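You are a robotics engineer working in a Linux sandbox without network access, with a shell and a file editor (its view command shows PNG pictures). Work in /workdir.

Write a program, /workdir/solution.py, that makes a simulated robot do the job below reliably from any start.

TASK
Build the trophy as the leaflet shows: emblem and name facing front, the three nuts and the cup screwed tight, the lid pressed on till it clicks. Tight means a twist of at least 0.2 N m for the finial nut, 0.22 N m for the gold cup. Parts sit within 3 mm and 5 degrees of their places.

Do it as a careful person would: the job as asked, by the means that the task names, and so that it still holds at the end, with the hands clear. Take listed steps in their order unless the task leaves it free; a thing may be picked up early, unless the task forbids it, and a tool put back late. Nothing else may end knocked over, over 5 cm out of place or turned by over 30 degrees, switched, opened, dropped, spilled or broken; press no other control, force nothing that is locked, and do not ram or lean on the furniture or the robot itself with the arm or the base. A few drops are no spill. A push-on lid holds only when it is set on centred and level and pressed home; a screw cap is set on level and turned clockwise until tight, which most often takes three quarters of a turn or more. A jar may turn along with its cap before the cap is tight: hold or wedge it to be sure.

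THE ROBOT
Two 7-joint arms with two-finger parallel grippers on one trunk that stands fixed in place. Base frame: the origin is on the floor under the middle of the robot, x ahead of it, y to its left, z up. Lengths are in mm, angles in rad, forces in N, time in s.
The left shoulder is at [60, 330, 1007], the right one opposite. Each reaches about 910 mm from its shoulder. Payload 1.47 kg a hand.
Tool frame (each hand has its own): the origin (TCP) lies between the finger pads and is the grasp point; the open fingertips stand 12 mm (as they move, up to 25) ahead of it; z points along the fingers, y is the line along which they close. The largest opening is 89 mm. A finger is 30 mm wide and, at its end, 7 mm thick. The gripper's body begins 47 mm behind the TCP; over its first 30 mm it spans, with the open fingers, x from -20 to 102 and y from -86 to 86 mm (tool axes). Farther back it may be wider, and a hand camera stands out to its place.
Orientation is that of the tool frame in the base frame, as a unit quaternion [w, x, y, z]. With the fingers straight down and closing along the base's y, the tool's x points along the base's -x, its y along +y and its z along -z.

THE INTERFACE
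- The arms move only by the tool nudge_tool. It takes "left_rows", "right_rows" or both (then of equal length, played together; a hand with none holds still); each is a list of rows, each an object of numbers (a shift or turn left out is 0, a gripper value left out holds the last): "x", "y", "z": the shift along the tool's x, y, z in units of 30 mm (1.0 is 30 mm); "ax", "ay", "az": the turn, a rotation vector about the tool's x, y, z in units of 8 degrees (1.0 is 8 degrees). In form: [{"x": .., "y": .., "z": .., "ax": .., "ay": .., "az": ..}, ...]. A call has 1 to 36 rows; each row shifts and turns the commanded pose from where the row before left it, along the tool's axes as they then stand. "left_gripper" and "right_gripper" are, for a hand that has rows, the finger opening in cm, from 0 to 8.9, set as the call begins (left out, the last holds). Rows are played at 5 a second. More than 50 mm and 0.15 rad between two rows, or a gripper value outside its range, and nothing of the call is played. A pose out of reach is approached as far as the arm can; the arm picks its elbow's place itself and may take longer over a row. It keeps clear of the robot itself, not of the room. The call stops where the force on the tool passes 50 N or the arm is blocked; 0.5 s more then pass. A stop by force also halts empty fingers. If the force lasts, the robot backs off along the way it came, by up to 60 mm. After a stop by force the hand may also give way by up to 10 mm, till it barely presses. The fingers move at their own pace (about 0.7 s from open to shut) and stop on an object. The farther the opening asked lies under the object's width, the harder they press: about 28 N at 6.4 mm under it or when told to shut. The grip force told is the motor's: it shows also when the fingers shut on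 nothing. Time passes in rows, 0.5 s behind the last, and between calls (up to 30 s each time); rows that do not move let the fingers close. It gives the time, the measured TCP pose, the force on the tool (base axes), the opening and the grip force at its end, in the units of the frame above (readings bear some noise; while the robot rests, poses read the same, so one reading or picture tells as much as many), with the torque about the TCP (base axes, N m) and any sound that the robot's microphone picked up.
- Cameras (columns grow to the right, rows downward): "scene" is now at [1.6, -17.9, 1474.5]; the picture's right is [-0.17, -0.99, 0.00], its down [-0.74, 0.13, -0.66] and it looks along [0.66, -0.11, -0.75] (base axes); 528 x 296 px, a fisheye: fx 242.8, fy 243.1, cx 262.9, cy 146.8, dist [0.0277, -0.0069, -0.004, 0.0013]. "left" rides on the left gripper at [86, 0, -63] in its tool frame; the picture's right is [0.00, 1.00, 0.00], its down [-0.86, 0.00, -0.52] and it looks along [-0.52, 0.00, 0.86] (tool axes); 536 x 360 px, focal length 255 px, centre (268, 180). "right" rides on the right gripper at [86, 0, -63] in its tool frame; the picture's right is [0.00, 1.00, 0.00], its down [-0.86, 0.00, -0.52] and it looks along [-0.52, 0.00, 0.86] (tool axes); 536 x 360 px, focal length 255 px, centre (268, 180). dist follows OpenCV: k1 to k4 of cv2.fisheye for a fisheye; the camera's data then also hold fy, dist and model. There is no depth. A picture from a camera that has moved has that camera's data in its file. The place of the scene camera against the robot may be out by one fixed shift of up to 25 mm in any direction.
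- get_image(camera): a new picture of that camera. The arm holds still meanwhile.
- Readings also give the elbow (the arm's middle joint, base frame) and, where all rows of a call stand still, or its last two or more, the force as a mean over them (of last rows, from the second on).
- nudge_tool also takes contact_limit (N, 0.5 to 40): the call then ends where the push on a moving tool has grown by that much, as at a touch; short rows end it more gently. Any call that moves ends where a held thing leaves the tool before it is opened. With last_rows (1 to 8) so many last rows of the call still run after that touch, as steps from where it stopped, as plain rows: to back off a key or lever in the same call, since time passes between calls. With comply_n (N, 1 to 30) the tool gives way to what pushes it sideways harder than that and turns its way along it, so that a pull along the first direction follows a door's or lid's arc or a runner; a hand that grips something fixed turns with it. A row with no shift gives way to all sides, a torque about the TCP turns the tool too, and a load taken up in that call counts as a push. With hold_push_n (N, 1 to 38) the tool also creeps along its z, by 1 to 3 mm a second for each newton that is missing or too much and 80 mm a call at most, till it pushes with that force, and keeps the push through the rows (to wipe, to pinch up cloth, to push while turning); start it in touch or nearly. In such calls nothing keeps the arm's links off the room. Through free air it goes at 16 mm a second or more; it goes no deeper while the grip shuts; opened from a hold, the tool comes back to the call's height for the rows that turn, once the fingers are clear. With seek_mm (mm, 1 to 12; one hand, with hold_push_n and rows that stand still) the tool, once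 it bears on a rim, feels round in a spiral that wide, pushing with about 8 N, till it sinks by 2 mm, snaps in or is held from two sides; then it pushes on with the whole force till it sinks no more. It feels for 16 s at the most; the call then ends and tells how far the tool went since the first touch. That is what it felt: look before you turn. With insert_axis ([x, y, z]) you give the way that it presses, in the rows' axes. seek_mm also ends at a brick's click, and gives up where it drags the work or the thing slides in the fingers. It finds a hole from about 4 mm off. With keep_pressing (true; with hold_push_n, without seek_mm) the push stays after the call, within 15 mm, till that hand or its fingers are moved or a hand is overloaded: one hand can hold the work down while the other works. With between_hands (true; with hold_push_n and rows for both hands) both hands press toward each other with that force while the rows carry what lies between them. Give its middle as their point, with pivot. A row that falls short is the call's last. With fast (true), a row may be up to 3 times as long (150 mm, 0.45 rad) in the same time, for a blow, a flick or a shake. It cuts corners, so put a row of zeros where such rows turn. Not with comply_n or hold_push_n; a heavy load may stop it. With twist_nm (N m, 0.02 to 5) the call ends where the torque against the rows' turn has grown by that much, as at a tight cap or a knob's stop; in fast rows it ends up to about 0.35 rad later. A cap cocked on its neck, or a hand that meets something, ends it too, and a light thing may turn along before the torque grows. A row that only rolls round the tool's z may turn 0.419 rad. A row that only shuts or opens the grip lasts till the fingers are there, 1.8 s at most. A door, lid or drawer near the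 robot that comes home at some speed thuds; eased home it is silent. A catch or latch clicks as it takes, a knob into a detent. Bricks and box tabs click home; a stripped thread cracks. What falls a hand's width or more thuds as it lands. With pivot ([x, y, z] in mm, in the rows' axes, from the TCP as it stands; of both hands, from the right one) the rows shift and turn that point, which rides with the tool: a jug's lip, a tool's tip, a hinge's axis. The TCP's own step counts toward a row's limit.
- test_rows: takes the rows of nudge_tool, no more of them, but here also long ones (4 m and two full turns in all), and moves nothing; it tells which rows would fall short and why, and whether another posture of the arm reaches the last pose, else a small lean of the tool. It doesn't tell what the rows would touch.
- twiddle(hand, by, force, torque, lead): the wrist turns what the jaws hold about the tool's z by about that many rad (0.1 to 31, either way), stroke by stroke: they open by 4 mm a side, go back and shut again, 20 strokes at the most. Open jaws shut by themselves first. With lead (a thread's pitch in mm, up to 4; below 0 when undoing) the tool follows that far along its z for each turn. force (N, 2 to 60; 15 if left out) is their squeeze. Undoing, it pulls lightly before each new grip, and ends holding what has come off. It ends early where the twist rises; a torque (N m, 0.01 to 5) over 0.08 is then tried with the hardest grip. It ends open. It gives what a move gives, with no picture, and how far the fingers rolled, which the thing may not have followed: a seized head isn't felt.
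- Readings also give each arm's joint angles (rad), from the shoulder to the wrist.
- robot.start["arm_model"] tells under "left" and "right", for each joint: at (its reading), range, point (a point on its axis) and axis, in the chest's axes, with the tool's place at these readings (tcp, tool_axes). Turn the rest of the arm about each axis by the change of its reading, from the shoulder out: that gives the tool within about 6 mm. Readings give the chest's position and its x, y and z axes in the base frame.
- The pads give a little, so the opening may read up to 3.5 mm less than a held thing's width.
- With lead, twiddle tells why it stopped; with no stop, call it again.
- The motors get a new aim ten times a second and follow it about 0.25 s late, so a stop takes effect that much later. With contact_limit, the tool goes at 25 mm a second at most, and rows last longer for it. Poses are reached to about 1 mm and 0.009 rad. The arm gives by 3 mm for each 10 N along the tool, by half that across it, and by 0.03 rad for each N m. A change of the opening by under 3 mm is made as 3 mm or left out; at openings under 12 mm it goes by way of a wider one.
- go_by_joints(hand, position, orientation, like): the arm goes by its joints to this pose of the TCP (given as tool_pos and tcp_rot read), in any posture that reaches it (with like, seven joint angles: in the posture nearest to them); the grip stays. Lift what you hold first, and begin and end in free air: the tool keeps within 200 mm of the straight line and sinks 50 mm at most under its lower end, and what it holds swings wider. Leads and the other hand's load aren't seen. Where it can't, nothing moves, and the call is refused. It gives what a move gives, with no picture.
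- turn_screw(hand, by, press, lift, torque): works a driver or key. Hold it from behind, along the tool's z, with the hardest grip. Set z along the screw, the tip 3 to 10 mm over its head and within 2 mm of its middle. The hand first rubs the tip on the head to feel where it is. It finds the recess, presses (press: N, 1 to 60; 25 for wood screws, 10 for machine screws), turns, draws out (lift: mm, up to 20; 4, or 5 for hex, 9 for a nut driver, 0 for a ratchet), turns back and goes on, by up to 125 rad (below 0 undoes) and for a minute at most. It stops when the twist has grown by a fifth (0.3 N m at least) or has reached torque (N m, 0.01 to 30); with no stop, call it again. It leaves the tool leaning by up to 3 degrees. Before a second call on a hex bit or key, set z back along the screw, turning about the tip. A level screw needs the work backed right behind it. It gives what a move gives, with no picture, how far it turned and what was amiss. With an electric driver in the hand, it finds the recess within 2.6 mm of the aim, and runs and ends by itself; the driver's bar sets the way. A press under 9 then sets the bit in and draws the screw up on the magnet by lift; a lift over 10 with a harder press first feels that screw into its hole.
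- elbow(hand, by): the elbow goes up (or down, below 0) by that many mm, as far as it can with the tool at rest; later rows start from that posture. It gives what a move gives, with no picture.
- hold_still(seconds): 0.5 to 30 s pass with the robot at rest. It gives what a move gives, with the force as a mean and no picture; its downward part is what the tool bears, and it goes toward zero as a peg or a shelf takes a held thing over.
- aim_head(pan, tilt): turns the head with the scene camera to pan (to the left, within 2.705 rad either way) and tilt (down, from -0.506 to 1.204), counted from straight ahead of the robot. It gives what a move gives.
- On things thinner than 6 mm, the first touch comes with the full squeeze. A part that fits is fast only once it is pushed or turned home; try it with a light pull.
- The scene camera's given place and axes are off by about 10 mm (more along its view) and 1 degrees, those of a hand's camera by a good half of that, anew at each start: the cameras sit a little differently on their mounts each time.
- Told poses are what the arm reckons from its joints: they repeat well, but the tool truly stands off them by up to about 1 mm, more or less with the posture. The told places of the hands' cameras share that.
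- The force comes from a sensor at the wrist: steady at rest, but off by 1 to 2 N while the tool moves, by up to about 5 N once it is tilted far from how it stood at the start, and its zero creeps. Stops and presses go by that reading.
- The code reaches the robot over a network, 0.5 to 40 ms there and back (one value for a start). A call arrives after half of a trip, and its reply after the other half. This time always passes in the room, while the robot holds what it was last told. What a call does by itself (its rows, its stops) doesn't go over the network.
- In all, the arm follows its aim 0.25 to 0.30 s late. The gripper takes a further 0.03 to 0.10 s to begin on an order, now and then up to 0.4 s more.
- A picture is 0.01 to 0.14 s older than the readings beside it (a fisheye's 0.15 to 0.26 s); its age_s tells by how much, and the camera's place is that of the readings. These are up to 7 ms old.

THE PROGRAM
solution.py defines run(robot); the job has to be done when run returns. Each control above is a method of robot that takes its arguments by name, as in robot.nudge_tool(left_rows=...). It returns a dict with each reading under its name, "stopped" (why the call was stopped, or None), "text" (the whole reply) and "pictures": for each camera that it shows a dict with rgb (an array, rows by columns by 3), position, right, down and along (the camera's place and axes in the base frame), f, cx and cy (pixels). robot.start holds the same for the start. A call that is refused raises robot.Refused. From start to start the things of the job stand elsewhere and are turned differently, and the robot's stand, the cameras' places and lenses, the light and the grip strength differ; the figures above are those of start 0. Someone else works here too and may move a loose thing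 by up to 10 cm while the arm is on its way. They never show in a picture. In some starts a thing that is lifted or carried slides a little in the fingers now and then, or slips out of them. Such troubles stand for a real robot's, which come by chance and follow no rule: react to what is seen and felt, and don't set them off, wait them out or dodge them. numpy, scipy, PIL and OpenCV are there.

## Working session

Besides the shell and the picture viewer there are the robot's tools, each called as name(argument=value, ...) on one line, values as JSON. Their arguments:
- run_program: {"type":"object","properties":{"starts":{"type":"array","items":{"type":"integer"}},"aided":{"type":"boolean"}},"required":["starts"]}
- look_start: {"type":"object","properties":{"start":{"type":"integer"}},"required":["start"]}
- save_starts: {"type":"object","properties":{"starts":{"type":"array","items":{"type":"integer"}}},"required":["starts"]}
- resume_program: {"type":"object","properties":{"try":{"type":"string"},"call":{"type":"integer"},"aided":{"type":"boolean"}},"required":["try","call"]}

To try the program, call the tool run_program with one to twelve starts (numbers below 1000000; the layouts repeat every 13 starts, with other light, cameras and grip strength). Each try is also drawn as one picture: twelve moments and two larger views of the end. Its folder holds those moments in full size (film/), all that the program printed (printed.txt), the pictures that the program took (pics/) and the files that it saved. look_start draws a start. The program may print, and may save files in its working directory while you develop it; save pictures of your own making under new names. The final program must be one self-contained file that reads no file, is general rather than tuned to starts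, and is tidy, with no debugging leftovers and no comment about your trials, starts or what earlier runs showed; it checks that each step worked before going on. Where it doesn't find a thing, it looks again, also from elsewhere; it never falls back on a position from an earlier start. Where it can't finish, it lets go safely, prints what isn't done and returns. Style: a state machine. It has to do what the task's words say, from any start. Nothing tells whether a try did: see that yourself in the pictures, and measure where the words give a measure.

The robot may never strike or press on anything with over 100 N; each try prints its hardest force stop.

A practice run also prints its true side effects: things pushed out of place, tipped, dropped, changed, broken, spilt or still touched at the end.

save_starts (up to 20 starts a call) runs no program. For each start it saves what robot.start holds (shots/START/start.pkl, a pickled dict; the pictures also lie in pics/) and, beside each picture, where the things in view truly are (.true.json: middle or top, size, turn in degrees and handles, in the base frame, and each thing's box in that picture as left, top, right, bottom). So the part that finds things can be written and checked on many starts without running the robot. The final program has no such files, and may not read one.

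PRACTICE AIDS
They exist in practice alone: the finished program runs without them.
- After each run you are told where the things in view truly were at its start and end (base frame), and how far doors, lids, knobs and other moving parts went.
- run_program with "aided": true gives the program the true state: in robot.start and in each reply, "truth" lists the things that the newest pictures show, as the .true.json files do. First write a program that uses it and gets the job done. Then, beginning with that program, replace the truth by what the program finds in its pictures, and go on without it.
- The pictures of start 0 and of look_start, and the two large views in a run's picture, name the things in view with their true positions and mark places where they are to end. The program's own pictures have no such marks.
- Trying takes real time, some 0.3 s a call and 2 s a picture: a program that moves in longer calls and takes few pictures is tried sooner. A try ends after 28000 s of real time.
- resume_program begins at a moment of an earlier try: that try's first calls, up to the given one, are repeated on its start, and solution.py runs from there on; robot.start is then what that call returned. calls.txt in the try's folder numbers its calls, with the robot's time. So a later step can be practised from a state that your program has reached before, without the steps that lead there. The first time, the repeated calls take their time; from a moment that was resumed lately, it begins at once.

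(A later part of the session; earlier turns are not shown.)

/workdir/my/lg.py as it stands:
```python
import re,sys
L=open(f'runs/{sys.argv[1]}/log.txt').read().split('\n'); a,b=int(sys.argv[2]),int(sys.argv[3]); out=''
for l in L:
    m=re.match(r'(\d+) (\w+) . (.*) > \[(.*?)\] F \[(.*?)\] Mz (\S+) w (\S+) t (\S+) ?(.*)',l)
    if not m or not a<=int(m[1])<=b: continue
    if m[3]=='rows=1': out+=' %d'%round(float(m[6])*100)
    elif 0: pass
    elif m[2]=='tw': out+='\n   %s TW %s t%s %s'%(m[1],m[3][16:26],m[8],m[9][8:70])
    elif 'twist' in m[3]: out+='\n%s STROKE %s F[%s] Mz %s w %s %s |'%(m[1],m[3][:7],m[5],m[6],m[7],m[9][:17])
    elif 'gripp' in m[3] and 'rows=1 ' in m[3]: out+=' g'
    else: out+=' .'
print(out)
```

run_program(starts=[153,154,155,156,157,158,159,160,161,162,163,164])

```text
start 153: the program ran to its end; ended at 1823 s after 1037 calls; force stops 0; side effects: cup nut0 on the floor; picture: runs/062_start153/film.png
truly, at the start (base frame, mm): gold ring middle [598.0, 15.0, 746.0], turned -85.0 degrees; gold ring middle [596.0, 84.0, 746.0], turned -112.0 degrees; blue column middle [735.0, 125.0, 775.0], turned -120.0 degrees; gold ring middle [660.0, 117.0, 746.0], turned -106.0 degrees; gold ring middle [612.0, 185.0, 746.0], turned -70.0 degrees; blue column middle [796.0, 161.0, 775.0], turned -78.0 degrees; gold ring middle [586.0, 243.0, 746.0], turned -90.0 degrees; gold ring middle [689.0, 285.0, 746.0], turned -126.0 degrees; green column middle [770.0, 281.0, 775.0], turned -66.0 degrees; emblem medallion middle [778.0, 350.0, 768.0], turned -84.0 degrees; name plate middle [608.0, 392.0, 763.0], turned -72.0 degrees; trophy deck middle [755.0, -236.0, 774.0], turned -91.0 degrees; cup stem middle [583.0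, -330.0, 753.0], turned -101.0 degrees; green collar middle [642.0, -292.0, 745.0], turned -99.0 degrees; finial nut middle [585.0, -165.0, 753.0], turned -114.0 degrees; finial nut middle [579.0, -219.0, 753.0], turned -100.0 degrees
truly, at the end (base frame, mm): blue column middle [606.0, -106.0, 816.0], turned -151.0 degrees; blue column middle [606.0, -5.0, 816.0], turned -63.0 degrees; name plate middle [561.0, -56.0, 786.0], turned -89.0 degrees; trophy deck middle [634.0, -54.0, 897.0], turned 150.0 degrees; cup stem middle [583.0, -330.0, 753.0], turned -101.0 degrees; green collar middle [642.0, -292.0, 745.0], turned -99.0 degrees; finial nut middle [605.0, -106.0, 886.0], turned -82.0 degrees; gold cup middle [818.0, -409.0, 773.0], turned -70.0 degrees; cup lid middle [713.0, -376.0, 758.0], turned -73.0 degrees; plate holder middle [609.0, 392.0, 747.0], turned -72.0 degrees
Setback: the nut left the fingers
Fitted: name plate
Fitted: medallion
Fitted: lower rear ring
Fitted: lower right ring
Fitted: lower left ring
Setback: the green column left the fingers
Fitted: rear green column
Fitted: right blue column
Fitted: left blue column
Fitted: upper rear ring
Fitted: upper right ring
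Fitted: upper left ring
Setback: the deck left the fingers
Fitted: deck
Fitted: rear nut
Fitted: right nut
The left nut is not to be found, or cannot be taken where it lies.
Not done: left nut, stem, collar, cup, lid

start 154: the program ran to its end; ended at 1146 s after 546 calls; force stops 0; side effects: none; picture: runs/062_start154/film.png
truly, at the start (base frame, mm): gold ring middle [622.0, 119.0, 746.0], turned -75.0 degrees; gold ring middle [584.0, 13.0, 746.0], turned -80.0 degrees; blue column middle [755.0, 140.0, 775.0], turned -73.0 degrees; gold ring middle [623.0, 184.0, 746.0], turned -99.0 degrees; gold ring middle [699.0, 126.0, 746.0], turned -101.0 degrees; blue column middle [737.0, 204.0, 775.0], turned -103.0 degrees; gold ring middle [592.0, 297.0, 746.0], turned -87.0 degrees; gold ring middle [652.0, 270.0, 746.0], turned -81.0 degrees; green column middle [741.0, 280.0, 775.0], turned -94.0 degrees; emblem medallion middle [750.0, 343.0, 768.0], turned -76.0 degrees; name plate middle [655.0, 363.0, 763.0], turned -99.0 degrees; trophy deck middle [739.0, -240.0, 774.0], turned -88.0 degrees; cup stem middle [582.0, -331.0, 753.0], turned -90.0 degrees; green collar middle [608.0, -414.0, 745.0], turned -74.0 degrees; finial nut middle [607.0, -53.0, 753.0], turned -119.0 degrees; finial nut middle [621.0, -122.0, 753.0], turned -74.0 degrees
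truly, at the end (base frame, mm): gold ring middle [693.0, -55.0, 775.0], turned -67.0 degrees; gold ring middle [606.0, -6.0, 857.0], turned -74.0 degrees; blue column middle [606.0, -5.0, 816.0], turned -58.0 degrees; gold ring middle [606.0, -106.0, 775.0], turned -127.0 degrees; gold ring middle [693.0, -56.0, 857.0], turned -115.0 degrees; blue column middle [606.0, -106.0, 816.0], turned -117.0 degrees; gold ring middle [606.0, -5.0, 775.0], turned -116.0 degrees; gold ring middle [606.0, -105.0, 857.0], turned -51.0 degrees; green column middle [693.0, -55.0, 816.0], turned -124.0 degrees; emblem medallion middle [635.0, -55.0, 797.0], turned -90.0 degrees; name plate middle [562.0, -56.0, 786.0], turned -90.0 degrees; trophy deck middle [635.0, -55.0, 897.0], turned -90.0 degrees; cup stem middle [635.0, -55.0, 900.0], turned -60.0 degrees; finial nut middle [606.0, -106.0, 886.0], turned -156.0 degrees; finial nut middle [606.0, -5.0, 886.0], turned -63.0 degrees; finial nut middle [693.0, -56.0, 886.0], turned -84.0 degrees
Fitted: name plate
Fitted: medallion
Fitted: lower rear ring
Fitted: lower right ring
Fitted: lower left ring
Fitted: rear green column
Fitted: right blue column
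Fitted: left blue column
Fitted: upper rear ring
Fitted: upper right ring
Fitted: upper left ring
Fitted: deck
Fitted: rear nut
Fitted: right nut
Fitted: left nut
Fitted: stem
Fitted: collar
Fitted: cup
Fitted: lid
The trophy is built.

start 155: the program ran to its end; ended at 1118 s after 510 calls; force stops 1, the hardest at 50 N; side effects: none; picture: runs/062_start155/film.png
truly, at the start (base frame, mm): gold ring middle [627.0, 113.0, 746.0], turned -122.0 degrees; gold ring middle [690.0, 105.0, 746.0], turned -75.0 degrees; blue column middle [757.0, 116.0, 775.0], turned -81.0 degrees; gold ring middle [629.0, 175.0, 746.0], turned -85.0 degrees; gold ring middle [691.0, 191.0, 746.0], turned -91.0 degrees; blue column middle [742.0, 194.0, 775.0], turned -79.0 degrees; gold ring middle [621.0, 281.0, 746.0], turned -90.0 degrees; gold ring middle [688.0, 250.0, 746.0], turned -96.0 degrees; green column middle [759.0, 286.0, 775.0], turned -91.0 degrees; emblem medallion middle [754.0, 369.0, 768.0], turned -79.0 degrees; name plate middle [616.0, 377.0, 763.0], turned -69.0 degrees; trophy deck middle [789.0, -233.0, 774.0], turned -86.0 degrees; cup stem middle [614.0, -360.0, 753.0], turned -87.0 degrees; green collar middle [619.0, -445.0, 745.0], turned -101.0 degrees; finial nut middle [642.0, -158.0, 753.0], turned -88.0 degrees; finial nut middle [639.0, -230.0, 753.0], turned -61.0 degrees
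truly, at the end (base frame, mm): gold ring middle [605.0, -101.0, 775.0], turned -105.0 degrees; gold ring middle [690.0, -48.0, 775.0], turned -95.0 degrees; blue column middle [602.0, -1.0, 816.0], turned -64.0 degrees; gold ring middle [602.0, -1.0, 775.0], turned -107.0 degrees; gold ring middle [690.0, -48.0, 857.0], turned -64.0 degrees; blue column middle [605.0, -102.0, 816.0], turned -77.0 degrees; gold ring middle [602.0, -1.0, 857.0], turned -64.0 degrees; gold ring middle [605.0, -102.0, 857.0], turned -139.0 degrees; green column middle [690.0, -48.0, 816.0], turned -74.0 degrees; emblem medallion middle [632.0, -50.0, 797.0], turned -88.0 degrees; name plate middle [559.0, -53.0, 786.0], turned -88.0 degrees; trophy deck middle [633.0, -50.0, 897.0], turned -88.0 degrees; cup stem middle [633.0, -50.0, 900.0], turned -55.0 degrees; finial nut middle [601.0, -1.0, 886.0], turned -97.0 degrees; finial nut middle [605.0, -101.0, 886.0], turned -80.0 degrees; finial nut middle [690.0, -48.0, 886.0], turned -57.0 degrees
Fitted: name plate
Fitted: medallion
Fitted: lower rear ring
Fitted: lower right ring
Fitted: lower left ring
Fitted: rear green column
Fitted: right blue column
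Fitted: left blue column
Fitted: upper rear ring
Fitted: upper right ring
Fitted: upper left ring
Fitted: deck
Fitted: rear nut
Fitted: right nut
Fitted: left nut
Fitted: stem
Fitted: collar
Fitted: cup
Fitted: lid
The trophy is built.

start 156: the program ran to its end; ended at 1212 s after 593 calls; force stops 0; side effects: none; picture: runs/062_start156/film.png
truly, at the start (base frame, mm): gold ring middle [610.0, 43.0, 746.0], turned -80.0 degrees; gold ring middle [735.0, 105.0, 746.0], turned -94.0 degrees; blue column middle [805.0, 133.0, 775.0], turned -73.0 degrees; gold ring middle [643.0, 120.0, 746.0], turned -88.0 degrees; gold ring middle [604.0, 177.0, 746.0], turned -105.0 degrees; blue column middle [742.0, 160.0, 775.0], turned -92.0 degrees; gold ring middle [590.0, 259.0, 746.0], turned -96.0 degrees; gold ring middle [687.0, 255.0, 746.0], turned -69.0 degrees; green column middle [768.0, 261.0, 775.0], turned -88.0 degrees; emblem medallion middle [800.0, 346.0, 768.0], turned -120.0 degrees; name plate middle [665.0, 365.0, 763.0], turned -94.0 degrees; trophy deck middle [747.0, -228.0, 774.0], turned -83.0 degrees; cup stem middle [612.0, -295.0, 753.0], turned -101.0 degrees; green collar middle [675.0, -383.0, 745.0], turned -90.0 degrees; finial nut middle [596.0, -123.0, 753.0], turned -65.0 degrees; finial nut middle [594.0, -182.0, 753.0], turned -85.0 degrees
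truly, at the end (base frame, mm): gold ring middle [606.0, -1.0, 857.0], turned 159.0 degrees; gold ring middle [692.0, -52.0, 857.0], turned -106.0 degrees; blue column middle [606.0, -2.0, 816.0], turned -88.0 degrees; gold ring middle [692.0, -52.0, 775.0], turned -100.0 degrees; gold ring middle [606.0, -102.0, 775.0], turned -120.0 degrees; blue column middle [606.0, -102.0, 816.0], turned -114.0 degrees; gold ring middle [606.0, -2.0, 775.0], turned -105.0 degrees; gold ring middle [606.0, -102.0, 857.0], turned -113.0 degrees; green column middle [693.0, -52.0, 816.0], turned -117.0 degrees; emblem medallion middle [635.0, -51.0, 797.0], turned -90.0 degrees; name plate middle [562.0, -51.0, 786.0], turned -90.0 degrees; trophy deck middle [635.0, -51.0, 897.0], turned -90.0 degrees; cup stem middle [635.0, -52.0, 900.0], turned -72.0 degrees; finial nut middle [605.0, -102.0, 886.0], turned -92.0 degrees; finial nut middle [606.0, -1.0, 886.0], turned -105.0 degrees; finial nut middle [693.0, -52.0, 886.0], turned -96.0 degrees
Fitted: name plate
Fitted: medallion
Fitted: lower rear ring
Fitted: lower right ring
Setback: the ring is not where it was
Fitted: lower left ring
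Fitted: rear green column
Fitted: right blue column
Fitted: left blue column
Fitted: upper rear ring
Fitted: upper right ring
Fitted: upper left ring
Fitted: deck
Fitted: rear nut
Fitted: right nut
Fitted: left nut
Fitted: stem
Fitted: collar
Fitted: cup
Fitted: lid
The trophy is built.

start 157: the program ran to its end; ended at 1148 s after 548 calls; force stops 0; side effects: none; picture: runs/062_start157/film.png
truly, at the start (base frame, mm): gold ring middle [595.0, 76.0, 746.0], turned -82.0 degrees; gold ring middle [696.0, 102.0, 746.0], turned -84.0 degrees; blue column middle [620.0, 10.0, 775.0], turned -75.0 degrees; gold ring middle [589.0, 183.0, 746.0], turned -119.0 degrees; gold ring middle [746.0, 229.0, 746.0], turned -105.0 degrees; blue column middle [754.0, 152.0, 775.0], turned -66.0 degrees; gold ring middle [659.0, 322.0, 746.0], turned -79.0 degrees; gold ring middle [686.0, 212.0, 746.0], turned -99.0 degrees; green column middle [773.0, 288.0, 775.0], turned -99.0 degrees; emblem medallion middle [746.0, 370.0, 768.0], turned -83.0 degrees; name plate middle [631.0, 416.0, 763.0], turned -71.0 degrees; trophy deck middle [743.0, -234.0, 774.0], turned -100.0 degrees; cup stem middle [607.0, -342.0, 753.0], turned -104.0 degrees; green collar middle [587.0, -443.0, 745.0], turned -92.0 degrees; finial nut middle [613.0, -156.0, 753.0], turned -103.0 degrees; finial nut middle [605.0, -222.0, 753.0], turned -85.0 degrees
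truly, at the end (base frame, mm): gold ring middle [692.0, -52.0, 857.0], turned -66.0 degrees; gold ring middle [691.0, -52.0, 775.0], turned -109.0 degrees; blue column middle [605.0, -103.0, 816.0], turned -95.0 degrees; gold ring middle [605.0, -102.0, 775.0], turned -125.0 degrees; gold ring middle [605.0, -1.0, 857.0], turned -120.0 degrees; blue column middle [605.0, -2.0, 816.0], turned -52.0 degrees; gold ring middle [605.0, -102.0, 857.0], turned -94.0 degrees; gold ring middle [605.0, -1.0, 775.0], turned -135.0 degrees; green column middle [692.0, -51.0, 816.0], turned -84.0 degrees; emblem medallion middle [634.0, -52.0, 797.0], turned -90.0 degrees; name plate middle [561.0, -52.0, 786.0], turned -90.0 degrees; trophy deck middle [634.0, -52.0, 897.0], turned -90.0 degrees; cup stem middle [635.0, -52.0, 900.0], turned -75.0 degrees; finial nut middle [605.0, -2.0, 886.0], turned -100.0 degrees; finial nut middle [692.0, -52.0, 886.0], turned -84.0 degrees; finial nut middle [605.0, -102.0, 886.0], turned -85.0 degrees
Fitted: name plate
Fitted: medallion
Fitted: lower rear ring
Fitted: lower right ring
Fitted: lower left ring
Fitted: rear green column
Fitted: right blue column
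Fitted: left blue column
Fitted: upper rear ring
Fitted: upper right ring
Fitted: upper left ring
Fitted: deck
Fitted: rear nut
Fitted: right nut
Fitted: left nut
Fitted: stem
Fitted: collar
Fitted: cup
Fitted: lid
The trophy is built.

start 158: the program ran to its end; ended at 1101 s after 531 calls; force stops 0; side effects: none; picture: runs/062_start158/film.png
truly, at the start (base frame, mm): gold ring middle [607.0, 58.0, 746.0], turned -99.0 degrees; gold ring middle [632.0, 125.0, 746.0], turned -81.0 degrees; blue column middle [750.0, 144.0, 775.0], turned -92.0 degrees; gold ring middle [695.0, 102.0, 746.0], turned -113.0 degrees; gold ring middle [638.0, 198.0, 746.0], turned -92.0 degrees; blue column middle [756.0, 192.0, 775.0], turned -90.0 degrees; gold ring middle [582.0, 211.0, 746.0], turned -93.0 degrees; gold ring middle [617.0, 285.0, 746.0], turned -78.0 degrees; green column middle [758.0, 262.0, 775.0], turned -78.0 degrees; emblem medallion middle [721.0, 357.0, 768.0], turned -88.0 degrees; name plate middle [655.0, 387.0, 763.0], turned -99.0 degrees; trophy deck middle [763.0, -230.0, 774.0], turned -101.0 degrees; cup stem middle [624.0, -361.0, 753.0], turned -79.0 degrees; green collar middle [648.0, -439.0, 745.0], turned -123.0 degrees; finial nut middle [627.0, -166.0, 753.0], turned -117.0 degrees; finial nut middle [592.0, -228.0, 753.0], turned -124.0 degrees
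truly, at the end (base frame, mm): gold ring middle [605.0, -103.0, 857.0], turned -15.0 degrees; gold ring middle [606.0, -102.0, 775.0], turned -103.0 degrees; blue column middle [606.0, -103.0, 816.0], turned -62.0 degrees; gold ring middle [693.0, -53.0, 775.0], turned -133.0 degrees; gold ring middle [693.0, -53.0, 857.0], turned -100.0 degrees; blue column middle [607.0, -2.0, 816.0], turned -167.0 degrees; gold ring middle [607.0, -2.0, 775.0], turned -95.0 degrees; gold ring middle [607.0, -2.0, 857.0], turned -108.0 degrees; green column middle [693.0, -53.0, 816.0], turned -65.0 degrees; emblem medallion middle [635.0, -52.0, 797.0], turned -90.0 degrees; name plate middle [562.0, -53.0, 786.0], turned -90.0 degrees; trophy deck middle [636.0, -52.0, 897.0], turned -90.0 degrees; cup stem middle [636.0, -52.0, 900.0], turned -49.0 degrees; finial nut middle [606.0, -2.0, 886.0], turned -111.0 degrees; finial nut middle [693.0, -53.0, 886.0], turned -91.0 degrees; finial nut middle [606.0, -103.0, 886.0], turned -72.0 degrees
Fitted: name plate
Fitted: medallion
Fitted: lower rear ring
Fitted: lower right ring
Fitted: lower left ring
Fitted: rear green column
Fitted: right blue column
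Fitted: left blue column
Fitted: upper rear ring
Fitted: upper right ring
Fitted: upper left ring
Fitted: deck
Fitted: rear nut
Fitted: right nut
Fitted: left nut
Fitted: stem
Fitted: collar
Fitted: cup
Fitted: lid
The trophy is built.

start 159: the program ran to its end; ended at 1410 s after 764 calls; force stops 0; side effects: none; picture: runs/062_start159/film.png
truly, at the start (base frame, mm): gold ring middle [607.0, 40.0, 746.0], turned -103.0 degrees; gold ring middle [659.0, 108.0, 746.0], turned -112.0 degrees; blue column middle [743.0, 123.0, 775.0], turned -110.0 degrees; gold ring middle [599.0, 121.0, 746.0], turned -98.0 degrees; gold ring middle [608.0, 197.0, 746.0], turned -74.0 degrees; blue column middle [805.0, 119.0, 775.0], turned -118.0 degrees; gold ring middle [614.0, 253.0, 746.0], turned -86.0 degrees; gold ring middle [669.0, 307.0, 746.0], turned -92.0 degrees; green column middle [765.0, 215.0, 775.0], turned -56.0 degrees; emblem medallion middle [782.0, 301.0, 768.0], turned -111.0 degrees; name plate middle [631.0, 409.0, 763.0], turned -68.0 degrees; trophy deck middle [746.0, -222.0, 774.0], turned -88.0 degrees; cup stem middle [624.0, -313.0, 753.0], turned -99.0 degrees; green collar middle [743.0, -349.0, 745.0], turned -113.0 degrees; finial nut middle [603.0, -39.0, 753.0], turned -120.0 degrees; finial nut middle [597.0, -145.0, 753.0], turned -74.0 degrees
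truly, at the end (base frame, mm): blue column middle [606.0, -104.0, 816.0], turned -136.0 degrees; gold ring middle [606.0, -4.0, 775.0], turned -35.0 degrees; blue column middle [606.0, -4.0, 816.0], turned -135.0 degrees; name plate middle [562.0, -54.0, 786.0], turned -90.0 degrees; trophy deck middle [635.0, -53.0, 897.0], turned -90.0 degrees; cup stem middle [635.0, -53.0, 900.0], turned -69.0 degrees; finial nut middle [605.0, -4.0, 886.0], turned -136.0 degrees; finial nut middle [606.0, -104.0, 886.0], turned -64.0 degrees; gold cup middle [635.0, -53.0, 956.0], turned 9.0 degrees; cup lid middle [635.0, -53.0, 1001.0], turned -43.0 degrees; plate holder middle [632.0, 409.0, 747.0], turned -68.0 degrees
Fitted: name plate
Fitted: medallion
Fitted: lower rear ring
Fitted: lower right ring
Fitted: lower left ring
Fitted: rear green column
Fitted: right blue column
Fitted: left blue column
Fitted: upper rear ring
Fitted: upper right ring
Fitted: upper left ring
Setback: the deck left the fingers
Fitted: deck
Fitted: rear nut
Fitted: right nut
Fitted: left nut
Fitted: stem
Fitted: collar
Fitted: cup
Fitted: lid
The trophy is built.

start 160: the program ran to its end; ended at 1101 s after 520 calls; force stops 0; side effects: none; picture: runs/062_start160/film.png
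truly, at the start (base frame, mm): gold ring middle [629.0, 107.0, 746.0], turned -119.0 degrees; gold ring middle [686.0, 92.0, 746.0], turned -92.0 degrees; blue column middle [622.0, 36.0, 775.0], turned -80.0 degrees; gold ring middle [588.0, 180.0, 746.0], turned -81.0 degrees; gold ring middle [710.0, 180.0, 746.0], turned -83.0 degrees; blue column middle [742.0, 107.0, 775.0], turned -104.0 degrees; gold ring middle [582.0, 265.0, 746.0], turned -91.0 degrees; gold ring middle [744.0, 294.0, 746.0], turned -121.0 degrees; green column middle [761.0, 201.0, 775.0], turned -77.0 degrees; emblem medallion middle [746.0, 365.0, 768.0], turned -71.0 degrees; name plate middle [652.0, 353.0, 763.0], turned -89.0 degrees; trophy deck middle [741.0, -231.0, 774.0], turned -98.0 degrees; cup stem middle [610.0, -336.0, 753.0], turned -75.0 degrees; green collar middle [630.0, -454.0, 745.0], turned -88.0 degrees; finial nut middle [589.0, -143.0, 753.0], turned -79.0 degrees; finial nut middle [608.0, -204.0, 753.0], turned -107.0 degrees
truly, at the end (base frame, mm): gold ring middle [692.0, -52.0, 775.0], turned -138.0 degrees; gold ring middle [692.0, -52.0, 857.0], turned -100.0 degrees; blue column middle [607.0, 0.0, 816.0], turned -86.0 degrees; gold ring middle [605.0, -101.0, 775.0], turned -111.0 degrees; gold ring middle [604.0, -100.0, 857.0], turned -102.0 degrees; blue column middle [605.0, -101.0, 816.0], turned -120.0 degrees; gold ring middle [607.0, 0.0, 775.0], turned -147.0 degrees; gold ring middle [607.0, 0.0, 857.0], turned -152.0 degrees; green column middle [693.0, -52.0, 816.0], turned -78.0 degrees; emblem medallion middle [635.0, -51.0, 797.0], turned -91.0 degrees; name plate middle [562.0, -49.0, 786.0], turned -92.0 degrees; trophy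 deck middle [635.0, -50.0, 897.0], turned -91.0 degrees; cup stem middle [636.0, -50.0, 900.0], turned -45.0 degrees; finial nut middle [604.0, -101.0, 886.0], turned -80.0 degrees; finial nut middle [606.0, 0.0, 886.0], turned 104.0 degrees; finial nut middle [692.0, -52.0, 886.0], turned -84.0 degrees
Fitted: name plate
Fitted: medallion
Fitted: lower rear ring
Fitted: lower right ring
Fitted: lower left ring
Fitted: rear green column
Fitted: right blue column
Fitted: left blue column
Fitted: upper rear ring
Fitted: upper right ring
Fitted: upper left ring
Fitted: deck
Fitted: rear nut
Fitted: right nut
Fitted: left nut
Fitted: stem
Fitted: collar
Fitted: cup
Fitted: lid
The trophy is built.

start 161: the program ran to its end; ended at 1535 s after 753 calls; force stops 0; side effects: none; picture: runs/062_start161/film.png
truly, at the start (base frame, mm): gold ring middle [603.0, 39.0, 746.0], turned -82.0 degrees; gold ring middle [629.0, 107.0, 746.0], turned -109.0 degrees; blue column middle [734.0, 136.0, 775.0], turned -103.0 degrees; gold ring middle [604.0, 183.0, 746.0], turned -89.0 degrees; gold ring middle [672.0, 173.0, 746.0], turned -83.0 degrees; blue column middle [745.0, 195.0, 775.0], turned -102.0 degrees; gold ring middle [616.0, 294.0, 746.0], turned -82.0 degrees; gold ring middle [614.0, 239.0, 746.0], turned -91.0 degrees; green column middle [739.0, 284.0, 775.0], turned -100.0 degrees; emblem medallion middle [698.0, 376.0, 768.0], turned -84.0 degrees; name plate middle [609.0, 385.0, 763.0], turned -110.0 degrees; trophy deck middle [782.0, -225.0, 774.0], turned -83.0 degrees; cup stem middle [628.0, -327.0, 753.0], turned -106.0 degrees; green collar middle [607.0, -445.0, 745.0], turned -96.0 degrees; finial nut middle [598.0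, -131.0, 753.0], turned -113.0 degrees; finial nut middle [652.0, -179.0, 753.0], turned -93.0 degrees
truly, at the end (base frame, mm): blue column middle [603.0, -101.0, 816.0], turned 157.0 degrees; gold ring middle [603.0, 0.0, 775.0], turned -41.0 degrees; blue column middle [602.0, 0.0, 816.0], turned 106.0 degrees; name plate middle [559.0, -50.0, 786.0], turned -89.0 degrees; trophy deck middle [632.0, -49.0, 897.0], turned -89.0 degrees; cup stem middle [632.0, -49.0, 900.0], turned -77.0 degrees; finial nut middle [603.0, 0.0, 886.0], turned -89.0 degrees; finial nut middle [604.0, -100.0, 886.0], turned -20.0 degrees; gold cup middle [632.0, -49.0, 956.0], turned -104.0 degrees; cup lid middle [632.0, -49.0, 1002.0], turned -23.0 degrees; plate holder middle [610.0, 385.0, 747.0], turned -111.0 degrees; leaflet middle [924.0, 329.0, 873.0], turned -99.0 degrees
Fitted: name plate
Fitted: medallion
Fitted: lower rear ring
Fitted: lower right ring
Fitted: lower left ring
Fitted: rear green column
Setback: the blue column left the fingers
Fitted: right blue column
Setback: the blue column left the fingers
Fitted: left blue column
Fitted: upper rear ring
Fitted: upper right ring
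Fitted: upper left ring
Fitted: deck
Fitted: rear nut
Fitted: right nut
Fitted: left nut
Fitted: stem
Fitted: collar
Setback: something has been put in the way
Setback: the cup left the fingers
Fitted: cup
Fitted: lid
The trophy is built.

start 162: the program ran to its end; ended at 1236 s after 541 calls; force stops 0; side effects: none; picture: runs/062_start162/film.png
truly, at the start (base frame, mm): gold ring middle [603.0, 119.0, 746.0], turned -94.0 degrees; gold ring middle [581.0, 41.0, 746.0], turned -86.0 degrees; blue column middle [752.0, 128.0, 775.0], turned -76.0 degrees; gold ring middle [618.0, 195.0, 746.0], turned -92.0 degrees; gold ring middle [682.0, 200.0, 746.0], turned -111.0 degrees; blue column middle [742.0, 202.0, 775.0], turned -79.0 degrees; gold ring middle [594.0, 271.0, 746.0], turned -87.0 degrees; gold ring middle [725.0, 310.0, 746.0], turned -69.0 degrees; green column middle [753.0, 251.0, 775.0], turned -87.0 degrees; emblem medallion middle [736.0, 372.0, 768.0], turned -99.0 degrees; name plate middle [650.0, 392.0, 763.0], turned -70.0 degrees; trophy deck middle [871.0, -214.0, 774.0], turned -87.0 degrees; cup stem middle [728.0, -258.0, 753.0], turned -85.0 degrees; green collar middle [605.0, -339.0, 745.0], turned -85.0 degrees; finial nut middle [719.0, -174.0, 753.0], turned -55.0 degrees; finial nut middle [588.0, -155.0, 753.0], turned -65.0 degrees
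truly, at the end (base frame, mm): gold ring middle [693.0, -49.0, 775.0], turned -119.0 degrees; gold ring middle [606.0, -100.0, 775.0], turned -105.0 degrees; blue column middle [606.0, -100.0, 816.0], turned -90.0 degrees; gold ring middle [607.0, 1.0, 775.0], turned -97.0 degrees; gold ring middle [693.0, -50.0, 857.0], turned -127.0 degrees; blue column middle [607.0, 1.0, 816.0], turned -49.0 degrees; gold ring middle [606.0, -99.0, 857.0], turned -132.0 degrees; gold ring middle [607.0, 2.0, 857.0], turned -68.0 degrees; green column middle [694.0, -50.0, 816.0], turned -177.0 degrees; emblem medallion middle [636.0, -49.0, 797.0], turned -91.0 degrees; name plate middle [563.0, -48.0, 786.0], turned -90.0 degrees; trophy deck middle [636.0, -49.0, 897.0], turned -90.0 degrees; cup stem middle [636.0, -49.0, 900.0], turned -55.0 degrees; green collar middle [636.0, -49.0, 918.0], turned -53.0 degrees; finial nut middle [607.0, 1.0, 886.0], turned 153.0 degrees; finial nut middle [693.0, -50.0, 886.0], turned -66.0 degrees
Fitted: name plate
Fitted: medallion
Fitted: lower rear ring
Fitted: lower right ring
Fitted: lower left ring
Fitted: rear green column
Fitted: right blue column
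Fitted: left blue column
Fitted: upper rear ring
Fitted: upper right ring
Fitted: upper left ring
Fitted: deck
Fitted: rear nut
Fitted: right nut
Fitted: left nut
Fitted: stem
Fitted: collar
Fitted: cup
Fitted: lid
The trophy is built.

start 163: the program ran to its end; ended at 1486 s after 772 calls; force stops 0; side effects: cup nut0 on the floor; picture: runs/062_start163/film.png
truly, at the start (base frame, mm): gold ring middle [616.0, 108.0, 746.0], turned -76.0 degrees; gold ring middle [729.0, 113.0, 746.0], turned -81.0 degrees; blue column middle [781.0, 101.0, 775.0], turned -107.0 degrees; gold ring middle [615.0, 192.0, 746.0], turned -88.0 degrees; gold ring middle [684.0, 172.0, 746.0], turned -100.0 degrees; blue column middle [756.0, 182.0, 775.0], turned -78.0 degrees; gold ring middle [669.0, 325.0, 746.0], turned -91.0 degrees; gold ring middle [589.0, 262.0, 746.0], turned -100.0 degrees; green column middle [750.0, 249.0, 775.0], turned -122.0 degrees; emblem medallion middle [694.0, 384.0, 768.0], turned -72.0 degrees; name plate middle [603.0, 384.0, 763.0], turned -90.0 degrees; trophy deck middle [747.0, -217.0, 774.0], turned -83.0 degrees; cup stem middle [618.0, -358.0, 753.0], turned -65.0 degrees; green collar middle [688.0, -347.0, 745.0], turned -105.0 degrees; finial nut middle [615.0, -74.0, 753.0], turned -100.0 degrees; finial nut middle [591.0, -186.0, 753.0], turned -96.0 degrees
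truly, at the end (base frame, mm): blue column middle [607.0, 0.0, 816.0], turned -95.0 degrees; gold ring middle [607.0, 0.0, 775.0], turned -98.0 degrees; blue column middle [606.0, -101.0, 816.0], turned -92.0 degrees; name plate middle [562.0, -50.0, 786.0], turned -90.0 degrees; trophy deck middle [636.0, -51.0, 897.0], turned -90.0 degrees; cup stem middle [618.0, -358.0, 753.0], turned -65.0 degrees; green collar middle [688.0, -347.0, 745.0], turned -105.0 degrees; finial nut middle [559.0, -993.0, 13.0], turned -172.0 degrees; finial nut middle [606.0, -101.0, 886.0], turned -143.0 degrees; gold cup middle [874.0, -396.0, 773.0], turned -66.0 degrees; cup lid middle [718.0, -421.0, 758.0], turned -75.0 degrees; plate holder middle [605.0, 384.0, 747.0], turned -92.0 degrees
Setback: the name plate left the fingers
Fitted: name plate
Fitted: medallion
Fitted: lower rear ring
Fitted: lower right ring
Fitted: lower left ring
Fitted: rear green column
Fitted: right blue column
Fitted: left blue column
Fitted: upper rear ring
Fitted: upper right ring
Fitted: upper left ring
Fitted: deck
Fitted: rear nut
Setback: the nut left the fingers
Fitted: right nut
Setback: the nut left the fingers
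The left nut is not to be found, or cannot be taken where it lies.
Not done: left nut, stem, collar, cup, lid

start 164: the program ran to its end; ended at 1367 s after 684 calls; force stops 0; side effects: none; picture: runs/062_start164/film.png
truly, at the start (base frame, mm): gold ring middle [601.0, 46.0, 746.0], turned -122.0 degrees; gold ring middle [634.0, 126.0, 746.0], turned -115.0 degrees; blue column middle [735.0, 102.0, 775.0], turned -57.0 degrees; gold ring middle [606.0, 191.0, 746.0], turned -97.0 degrees; gold ring middle [702.0, 193.0, 746.0], turned -101.0 degrees; blue column middle [751.0, 204.0, 775.0], turned -90.0 degrees; gold ring middle [609.0, 273.0, 746.0], turned -78.0 degrees; gold ring middle [692.0, 254.0, 746.0], turned -61.0 degrees; green column middle [745.0, 269.0, 775.0], turned -96.0 degrees; emblem medallion middle [690.0, 351.0, 768.0], turned -94.0 degrees; name plate middle [631.0, 372.0, 763.0], turned -94.0 degrees; trophy deck middle [754.0, -236.0, 774.0], turned -90.0 degrees; cup stem middle [589.0, -347.0, 753.0], turned -90.0 degrees; green collar middle [661.0, -461.0, 745.0], turned -82.0 degrees; finial nut middle [597.0, -34.0, 753.0], turned -94.0 degrees; finial nut middle [600.0, -203.0, 753.0], turned -75.0 degrees
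truly, at the end (base frame, mm): blue column middle [606.0, -105.0, 816.0], turned -58.0 degrees; blue column middle [606.0, -5.0, 816.0], turned -90.0 degrees; gold ring middle [606.0, -4.0, 775.0], turned -103.0 degrees; name plate middle [562.0, -55.0, 786.0], turned -90.0 degrees; trophy deck middle [635.0, -55.0, 897.0], turned -89.0 degrees; cup stem middle [635.0, -56.0, 900.0], turned -59.0 degrees; finial nut middle [606.0, -105.0, 886.0], turned -108.0 degrees; finial nut middle [606.0, -5.0, 886.0], turned -180.0 degrees; gold cup middle [635.0, -55.0, 956.0], turned -47.0 degrees; cup lid middle [635.0, -55.0, 1002.0], turned -64.0 degrees; plate holder middle [631.0, 372.0, 747.0], turned -94.0 degrees; leaflet middle [928.0, 348.0, 873.0], turned -102.0 degrees
Fitted: name plate
Fitted: medallion
Fitted: lower rear ring
Setback: the ring left the fingers
Fitted: lower right ring
Fitted: lower left ring
Fitted: rear green column
Fitted: right blue column
Fitted: left blue column
Fitted: upper rear ring
Fitted: upper right ring
Fitted: upper left ring
Fitted: deck
Setback: the nut left the fingers
Fitted: rear nut
Fitted: right nut
Fitted: left nut
Fitted: stem
Fitted: collar
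Fitted: cup
Fitted: lid
The trophy is built.
```

```bash
cd /workdir && for s in 153 163 164; do echo "#### $s"; grep -B9 "TROUBLE the nut left" runs/062_start$s/log.txt | grep -v picture | cut -c1-260; done
```

```text
#### 153
50 nu r rows=16 gripp=4.37 > [579.2, -157.4, 828.3] F [-0.7, -0.2, 0.6] Mz 0.09 w 43.5 t 103.2 
    shows nut 1.00/59 at [ 584.9 -164.6  753. ] yaw 0.0 lean 0.0 moved [ 0.1 -0.1  0. ] 
52 nu r rows=2 > [578.7, -157.4, 813.2] F [-0.8, -0.4, 0.4] Mz 0.09 w 43.5 t 104.2 
53 nu r rows=9 conta=5 > [579.2, -157.7, 772.1] F [-0.4, -0.5, 0.7] Mz 0.08 w 43.5 t 106.6 
54 nu r rows=1 gripp=1.77 > [579.1, -157.7, 772.2] F [-0.3, -0.5, 0.9] Mz 0.06 w 25.5 t 108.3 
55 nu r rows=3 > [578.9, -157.5, 812.3] F [-0.5, -0.2, 0.0] Mz 0.05 w 25.5 t 109.4 
== set_down [0]  
56 nu r rows=24 > [590.3, -281.6, 819.3] F [-0.3, 0.1, 0.4] Mz -0.01 w 17.5 t 112.7 heard: thud stopped in row 13 (right hand): the held thing left the tool
!! TROUBLE the nut left the fingers
#### 163
372 nu r rows=19 gripp=4.37 > [626.3, -286.2, 822.9] F [-0.8, 1.2, 0.4] Mz 0.0 w 44.0 t 746.3 
    shows nut 1.00/72 at [ 626.7 -286.7  753. ] yaw 0.0 lean 0.0 moved [-0.  -0.4  0. ] 
374 nu r rows=2 > [625.8, -287.0, 807.2] F [-1.2, 0.9, 0.8] Mz 0.0 w 44.0 t 747.4 
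375 nu r rows=8 conta=5 > [626.3, -287.4, 767.9] F [-0.8, 0.9, 0.2] Mz -0.01 w 44.0 t 749.5 
376 nu r rows=1 gripp=1.77 > [626.3, -287.2, 768.7] F [-0.6, 1.4, 0.1] Mz -0.01 w 25.9 t 751.2 
377 nu r rows=3 > [625.5, -286.9, 808.0] F [-1.0, 0.9, -0.4] Mz -0.01 w 25.9 t 752.3 
== offer [13]  
378 nu r rows=11 > [615.0, -179.4, 907.1] F [-1.0, 1.0, 0.3] Mz -0.01 w 17.8 t 754.8 heard: thud stopped in row 9 (right hand): the held thing left the tool
!! TROUBLE the nut left the fingers
--
472 nu r rows=17 gripp=4.37 > [622.2, -435.4, 822.2] F [-1.4, 1.1, 0.4] Mz -0.01 w 43.7 t 992.2 
    shows nut 0.96/72 at [ 622.8 -435.4  753. ] yaw 0.0 lean 0.0 moved [-0.   0.3  0. ] 
474 nu r rows=1 > [622.5, -435.2, 808.3] F [-0.9, 0.9, 0.5] Mz -0.02 w 43.7 t 993.1 
475 nu r rows=9 conta=5 > [622.6, -435.7, 767.4] F [-1.1, 1.0, 0.4] Mz -0.01 w 43.3 t 995.4 
476 nu r rows=1 gripp=1.77 > [622.5, -434.9, 767.4] F [-1.2, 1.0, 0.2] Mz -0.01 w 25.5 t 997.1 
477 nu r rows=3 > [623.1, -435.3, 807.4] F [-1.6, 0.7, 0.1] Mz -0.02 w 25.5 t 998.4 
== offer [14]  
478 nu r rows=26 > [613.9, -181.2, 973.3] F [-1.3, 0.7, 0.1] Mz -0.01 w 18.1 t 1002.8 heard: thud stopped in row 17 (right hand): the held thing left the tool
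!! TROUBLE the nut left the fingers
#### 164
== choose [12]  real 869
== fetch [12] right nut [ 595.3 -285.6  753. ] lean 0 top>0 yaw 0 | w 25.7 az 135 tilt 0 -> rear nut 
412 nu r rows=17 gripp=4.37 > [594.5, -284.5, 821.8] F [-0.2, -0.3, 0.0] Mz 0.0 w 43.7 t 707.5 
    shows nut 0.99/69 at [ 595.5 -285.4  753. ] yaw 0.0 lean 0.0 moved [0.2 0.2 0. ] 
414 nu r rows=1 > [594.9, -285.7, 807.2] F [0.1, -0.3, 0.2] Mz 0.01 w 43.7 t 708.4 
415 nu r rows=8 conta=5 > [595.0, -285.3, 768.2] F [0.2, -0.7, 0.1] Mz -0.01 w 43.7 t 710.6 
416 nu r rows=1 gripp=1.77 > [594.9, -285.1, 767.9] F [0.2, -0.6, 0.1] Mz 0.01 w 25.5 t 712.3 
417 nu r rows=3 > [595.4, -285.1, 808.4] F [0.0, -0.4, 0.3] Mz 0.01 w 17.6 t 713.7 stopped in row 3 (right hand): the held thing left the tool
!! TROUBLE the nut left the fingers
```

```bash
cd /workdir && for s in 154 155 156 157 158 159 160 161 162 164; do a=$(grep -A1 -m1 "== tighten_cup" runs/062_start$s/log.txt | tail -1 | cut -d' ' -f1); b=$(grep -A1 "== leave_tight \[17" runs/062_start$s/log.txt | tail -1 | cut -d' ' -f1); echo "## $s ease=$(grep -c '== ease' runs/062_start$s/log.txt) $(python3 my/lg.py 062_start$s $((a-1)) $b | tr '\n' ' ' | sed 's/F\[[^]]*\]//g; s/stopped in//g')"; done; grep -h "passed 50\|force on the tool pass" runs/062_start155/log.txt | cut -c1-250
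```

```text
## 154 ease=0  505 STROKE rows=36  Mz -0.09 w 60.8  row 24 | g . 7 11 -6 15 6 7 17 25 16 10 17 39 47 g 
## 155 ease=0  472 STROKE rows=36  Mz -0.17 w 60.8 stops so far: 1,  | g . 12 14 13 3 13 24 16 15 37 36 g 
## 156 ease=0  552 STROKE rows=36  Mz -0.06 w 60.8  row 35 | g . 6 9 6 15 19 16 11 12 29 31 g 
## 157 ease=0  509 STROKE rows=36  Mz -0.11 w 60.8  row 35 | g . 5 8 13 15 14 2 18 7 26 31 g 
## 158 ease=0  496 STROKE rows=36  Mz -0.24 w 60.8  row 36 | g . -4 -3 19 23 26 29 33 g 
## 159 ease=1  653 STROKE rows=36  Mz -0.01 w 60.4  row 17 | g . 6 6 7 6 2 5 3 6 13 19 13 11 16 48 72 0 g . . . . -19 . -19 . . . g . . g 1 2 . . 694 STROKE rows=32  Mz 0.02 w 60.8  row 5  | g . 6 -2 6 -1 1 5 0 6 7 4 5 6 5 7 5 7 5 4 6 4 6 7 4 4 7 3 5 5 5 6 727 STROKE rows=26  Mz -0.23 w 60.8  row 21 | g . 20 23 26 15 28 23 36 g 
## 160 ease=0  481 STROKE rows=36  Mz -0.18 w 60.9  row 35 | g . 2 11 13 14 21 24 17 30 35 g 
## 161 ease=0  721 STROKE rows=36  Mz 0.03 w 60.5  row 27 | g . 45 40 37 g 
## 162 ease=0  504 STROKE rows=36  Mz -0.16 w 60.9  row 35 | g . 13 13 7 8 11 22 26 31 32 g 
## 164 ease=0  644 STROKE rows=36  Mz -0.04 w 60.8  row 12 | g . 3 15 17 4 3 5 1 3 4 3 32 32 g 
358 nu r rows=17 conta=4 > [604.3, -0.5, 909.2] F [1.8, 3.5, -2.1] Mz 0.02 w 25.7 t 731.8 stops so far: 1, the hardest at 50 N stopped in row 9 (right hand): the force on the tool passed its limit at 50 N (the readings are from after the stop)
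```

```bash
cd /workdir && grep -E "^(70[0-9]|71[0-9]|72[0-9]) |^== (start_t|wind|tighten_c).*\[17" runs/062_start161/log.txt | cut -c1-200; echo; grep -E "^(62[5-9]|63[0-9]|64[0-9]|65[0-9]) |^== (start_t|wind|tighten_c).*\[17" runs/062_start164/log.txt | cut -c1-170
```

```text
== start_thread [17]  
== wind [17]  
700 nu r rows=19 twist=0.13 gripp=4.08 > [633.0, -50.0, 992.1] F [-2.4, -1.1, 0.5] Mz 0.05 w 60.7 t 1389.6 
701 nu r rows=12 gripp=7.78 > [633.5, -49.1, 1014.1] F [-1.9, 1.2, 0.6] Mz 0.02 w 78.0 t 1392.7 
702 nu r rows=4 conta=5 > [633.4, -49.3, 991.1] F [-1.6, 1.0, 0.4] Mz 0.01 w 78.0 t 1394.2 
703 nu r rows=36 twist=0.13 gripp=4.08 > [631.7, -48.8, 990.7] F [-6.8, -0.8, 1.5] Mz 0.06 w 60.7 t 1405.3 
704 nu r rows=12 gripp=7.78 > [633.1, -48.8, 1013.4] F [-1.4, 1.1, 0.2] Mz 0.02 w 78.0 t 1409.2 
705 nu r rows=4 conta=5 > [633.1, -49.6, 990.4] F [-1.7, 1.3, 0.3] Mz 0.02 w 78.0 t 1410.6 
706 nu r rows=36 twist=0.13 gripp=4.08 > [631.7, -49.2, 989.9] F [-5.1, 0.2, 1.0] Mz 0.05 w 60.7 t 1419.2 
707 nu r rows=12 gripp=7.78 > [633.1, -49.5, 1012.4] F [-1.7, 1.0, 0.6] Mz 0.01 w 78.0 t 1422.7 
708 nu r rows=4 conta=5 > [633.1, -49.3, 990.0] F [-1.7, 1.2, 0.3] Mz 0.01 w 78.0 t 1424.2 
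709 nu r rows=36 twist=0.13 gripp=4.08 > [631.9, -49.1, 989.5] F [-4.6, -0.8, 0.9] Mz 0.05 w 60.7 t 1434.1 
710 nu r rows=12 gripp=7.78 > [633.0, -49.5, 1011.9] F [-1.7, 1.1, 0.5] Mz 0.01 w 78.0 t 1437.4 
711 nu r rows=4 conta=5 > [632.7, -48.9, 989.2] F [-1.5, 0.9, 0.6] Mz 0.01 w 78.0 t 1438.8 
712 nu r rows=36 twist=0.13 gripp=4.08 > [632.2, -49.1, 988.7] F [-6.3, -0.4, 2.9] Mz -0.02 w 60.7 t 1447.2 
713 nu r rows=12 gripp=7.78 > [632.7, -50.3, 1011.0] F [-1.5, 1.0, 0.3] Mz 0.01 w 78.0 t 1451.2 
714 nu r rows=4 conta=5 > [632.2, -50.1, 987.7] F [-1.6, 1.1, 0.7] Mz 0.01 w 78.0 t 1452.6 
715 nu r rows=36 twist=0.13 gripp=4.08 > [632.0, -49.1, 987.3] F [-4.2, 2.8, 0.9] Mz 0.05 w 60.7 t 1462.0 
716 nu r rows=12 gripp=7.78 > [632.3, -50.0, 1010.1] F [-1.3, 0.8, 0.6] Mz 0.01 w 78.0 t 1465.3 
717 nu r rows=4 conta=5 > [633.0, -50.2, 987.7] F [-1.4, 1.0, 0.7] Mz 0.01 w 78.0 t 1466.8 
718 nu r rows=36 twist=0.13 gripp=4.08 > [631.8, -49.2, 986.7] F [-4.2, 2.4, 1.3] Mz 0.05 w 60.7 t 1475.0 
719 nu r rows=12 gripp=7.78 > [632.3, -50.4, 1008.6] F [-1.5, 1.3, 0.6] Mz -0.02 w 78.0 t 1478.1 
720 nu r rows=4 conta=5 > [632.5, -50.4, 986.1] F [-1.5, 0.9, 0.8] Mz 0.01 w 78.0 t 1479.6 
721 nu r rows=36 twist=0.13 gripp=4.08 > [631.8, -49.9, 986.2] F [-4.6, 0.6, 1.7] Mz 0.03 w 60.5 t 1486.5 stopped in row 27 (right hand): the torque grew by the amount asked
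== tighten_cup [17]  
722 nu r rows=1 gripp=6.88 > [631.7, -49.9, 986.3] F [-1.4, 1.2, 0.8] Mz 0.0 w 68.8 t 1487.5 
723 nu r rows=4 gripp=4.08 > [631.8, -50.0, 986.4] F [-1.6, 1.0, 1.0] Mz -0.05 w 60.5 t 1489.0 
724 nu r rows=1 > [631.9, -49.9, 986.4] F [-0.7, 0.8, 0.7] Mz 0.45 w 60.5 t 1489.8 
725 nu r rows=1 > [631.9, -49.8, 986.4] F [-1.0, 1.0, 0.6] Mz 0.4 w 60.0 t 1490.5 
726 nu r rows=1 > [631.9, -49.8, 986.5] F [-1.2, 0.9, 0.8] Mz 0.37 w 60.0 t 1491.3 
727 nu r rows=1 gripp=7.78 > [631.9, -49.8, 986.5] F [-1.6, 1.0, 0.7] Mz 0.0 w 78.0 t 1492.5 
728 nu r rows=2 > [632.0, -49.6, 1007.7] F [-1.5, 1.0, 0.8] Mz 0.0 w 78.0 t 1493.5 
729 nu r rows=3 gripp=8.9 > [633.0, -51.1, 1047.7] F [-1.1, 0.9, 1.2] Mz -0.06 w 88.8 t 1494.7 

== start_thread [17]  
== wind [17]  
625 nu r rows=4 conta=5 > [635.4, -54.3, 991.1] F [-0.2, -0.3, -0.2] Mz 0.0 w 78.1 t 1217.5 
626 nu r rows=36 twist=0.13 gripp=4.08 > [635.1, -55.1, 990.7] F [-4.3, -4.2, -0.1] Mz 0.05 w 60.8 t 1228.0 
627 nu r rows=12 gripp=7.78 > [635.5, -54.4, 1013.7] F [-0.3, -0.5, -0.1] Mz -0.01 w 78.1 t 1231.7 
628 nu r rows=4 conta=5 > [635.5, -54.2, 990.6] F [-0.3, -0.4, -0.2] Mz -0.01 w 78.1 t 1233.2 
629 nu r rows=36 twist=0.13 gripp=4.08 > [635.2, -55.2, 990.1] F [-4.9, -4.0, 0.1] Mz 0.04 w 60.8 t 1241.9 
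630 nu r rows=12 gripp=7.78 > [636.1, -53.9, 1013.2] F [-0.2, -0.4, 0.3] Mz 0.0 w 78.1 t 1245.5 
631 nu r rows=4 conta=5 > [636.0, -54.3, 989.9] F [-0.4, -0.4, 0.2] Mz 0.0 w 78.1 t 1247.0 
632 nu r rows=36 twist=0.13 gripp=4.08 > [635.1, -55.0, 989.3] F [-4.2, -3.3, 0.1] Mz 0.05 w 60.8 t 1255.6 
633 nu r rows=12 gripp=7.78 > [635.5, -54.0, 1011.4] F [-0.4, -0.3, -0.1] Mz -0.01 w 78.1 t 1259.2 
634 nu r rows=4 conta=5 > [635.3, -54.2, 989.5] F [-0.4, -0.3, -0.2] Mz -0.01 w 78.1 t 1260.7 
635 nu r rows=36 twist=0.13 gripp=4.08 > [635.5, -55.4, 988.9] F [-3.0, -4.6, -0.2] Mz 0.04 w 60.8 t 1270.5 
636 nu r rows=12 gripp=7.78 > [636.1, -54.5, 1011.3] F [-0.1, -0.6, -0.2] Mz -0.01 w 78.1 t 1274.2 
637 nu r rows=4 conta=5 > [636.0, -54.3, 988.7] F [0.0, -0.3, -0.3] Mz -0.01 w 78.1 t 1275.7 
638 nu r rows=36 twist=0.13 gripp=4.08 > [635.1, -55.1, 987.9] F [-3.9, -4.8, 0.9] Mz 0.02 w 60.8 t 1284.7 
639 nu r rows=12 gripp=7.78 > [636.0, -54.7, 1009.8] F [-0.3, -1.1, -0.4] Mz 0.0 w 78.1 t 1288.7 
640 nu r rows=4 conta=5 > [635.9, -54.2, 987.5] F [-0.2, -0.4, -0.1] Mz -0.01 w 78.1 t 1290.2 
641 nu r rows=36 twist=0.13 gripp=4.08 > [635.6, -54.9, 986.9] F [-0.4, -3.6, 0.0] Mz 0.05 w 60.8 t 1301.4 
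642 nu r rows=12 gripp=7.78 > [635.5, -53.9, 1009.4] F [-0.3, -0.7, -0.4] Mz -0.01 w 78.1 t 1305.0 
643 nu r rows=4 conta=5 > [635.8, -54.1, 986.7] F [-0.2, -0.2, 0.0] Mz 0.0 w 78.1 t 1306.5 
644 nu r rows=36 twist=0.13 gripp=4.08 > [635.1, -55.1, 986.7] F [-2.2, -3.3, 0.2] Mz -0.04 w 60.8 t 1310.2 stopped in row 12 (right hand): the torque grew by the amount 
== tighten_cup [17]  
645 nu r rows=1 gripp=6.88 > [635.1, -55.0, 986.8] F [-0.4, -0.4, -0.3] Mz 0.0 w 68.9 t 1311.2 
646 nu r rows=4 gripp=4.08 > [635.1, -55.0, 986.8] F [0.1, -0.6, 0.9] Mz -0.05 w 60.8 t 1312.8 
647 nu r rows=1 > [635.1, -55.0, 986.8] F [-2.2, -1.5, 2.0] Mz 0.03 w 60.8 t 1313.5 
648 nu r rows=1 > [635.1, -55.0, 986.7] F [0.0, -0.4, -0.1] Mz 0.15 w 60.8 t 1314.3 
649 nu r rows=1 > [635.1, -55.0, 986.7] F [-0.1, -0.6, 0.0] Mz 0.17 w 60.8 t 1315.1 
650 nu r rows=1 > [635.1, -55.0, 986.7] F [-0.3, -0.7, -0.1] Mz 0.04 w 60.8 t 1315.9 
651 nu r rows=1 > [635.1, -55.0, 986.7] F [-2.6, -1.6, 0.5] Mz 0.03 w 60.8 t 1316.7 
652 nu r rows=1 > [635.1, -55.1, 986.7] F [-0.4, -0.1, -0.2] Mz 0.05 w 60.8 t 1317.4 
653 nu r rows=1 > [635.1, -55.1, 986.6] F [-0.7, -0.2, -0.1] Mz 0.01 w 60.8 t 1318.2 
654 nu r rows=1 > [635.1, -55.0, 986.6] F [-0.8, -0.4, -0.4] Mz 0.03 w 60.8 t 1319.0 
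655 nu r rows=1 > [635.1, -55.1, 986.5] F [1.1, -0.1, -0.3] Mz 0.04 w 60.8 t 1319.8 
656 nu r rows=1 > [635.1, -55.1, 986.5] F [-0.3, -0.5, 0.8] Mz 0.03 w 60.8 t 1320.6 
657 nu r rows=1 > [635.1, -55.1, 986.4] F [-0.6, -1.1, -0.5] Mz 0.32 w 60.8 t 1321.3 
658 nu r rows=1 > [635.1, -55.1, 986.4] F [0.0, -0.9, -0.2] Mz 0.32 w 60.8 t 1322.1 
659 nu r rows=1 gripp=7.78 > [635.1, -55.0, 986.5] F [-0.2, -0.5, -0.3] Mz 0.0 w 78.1 t 1323.1 
```

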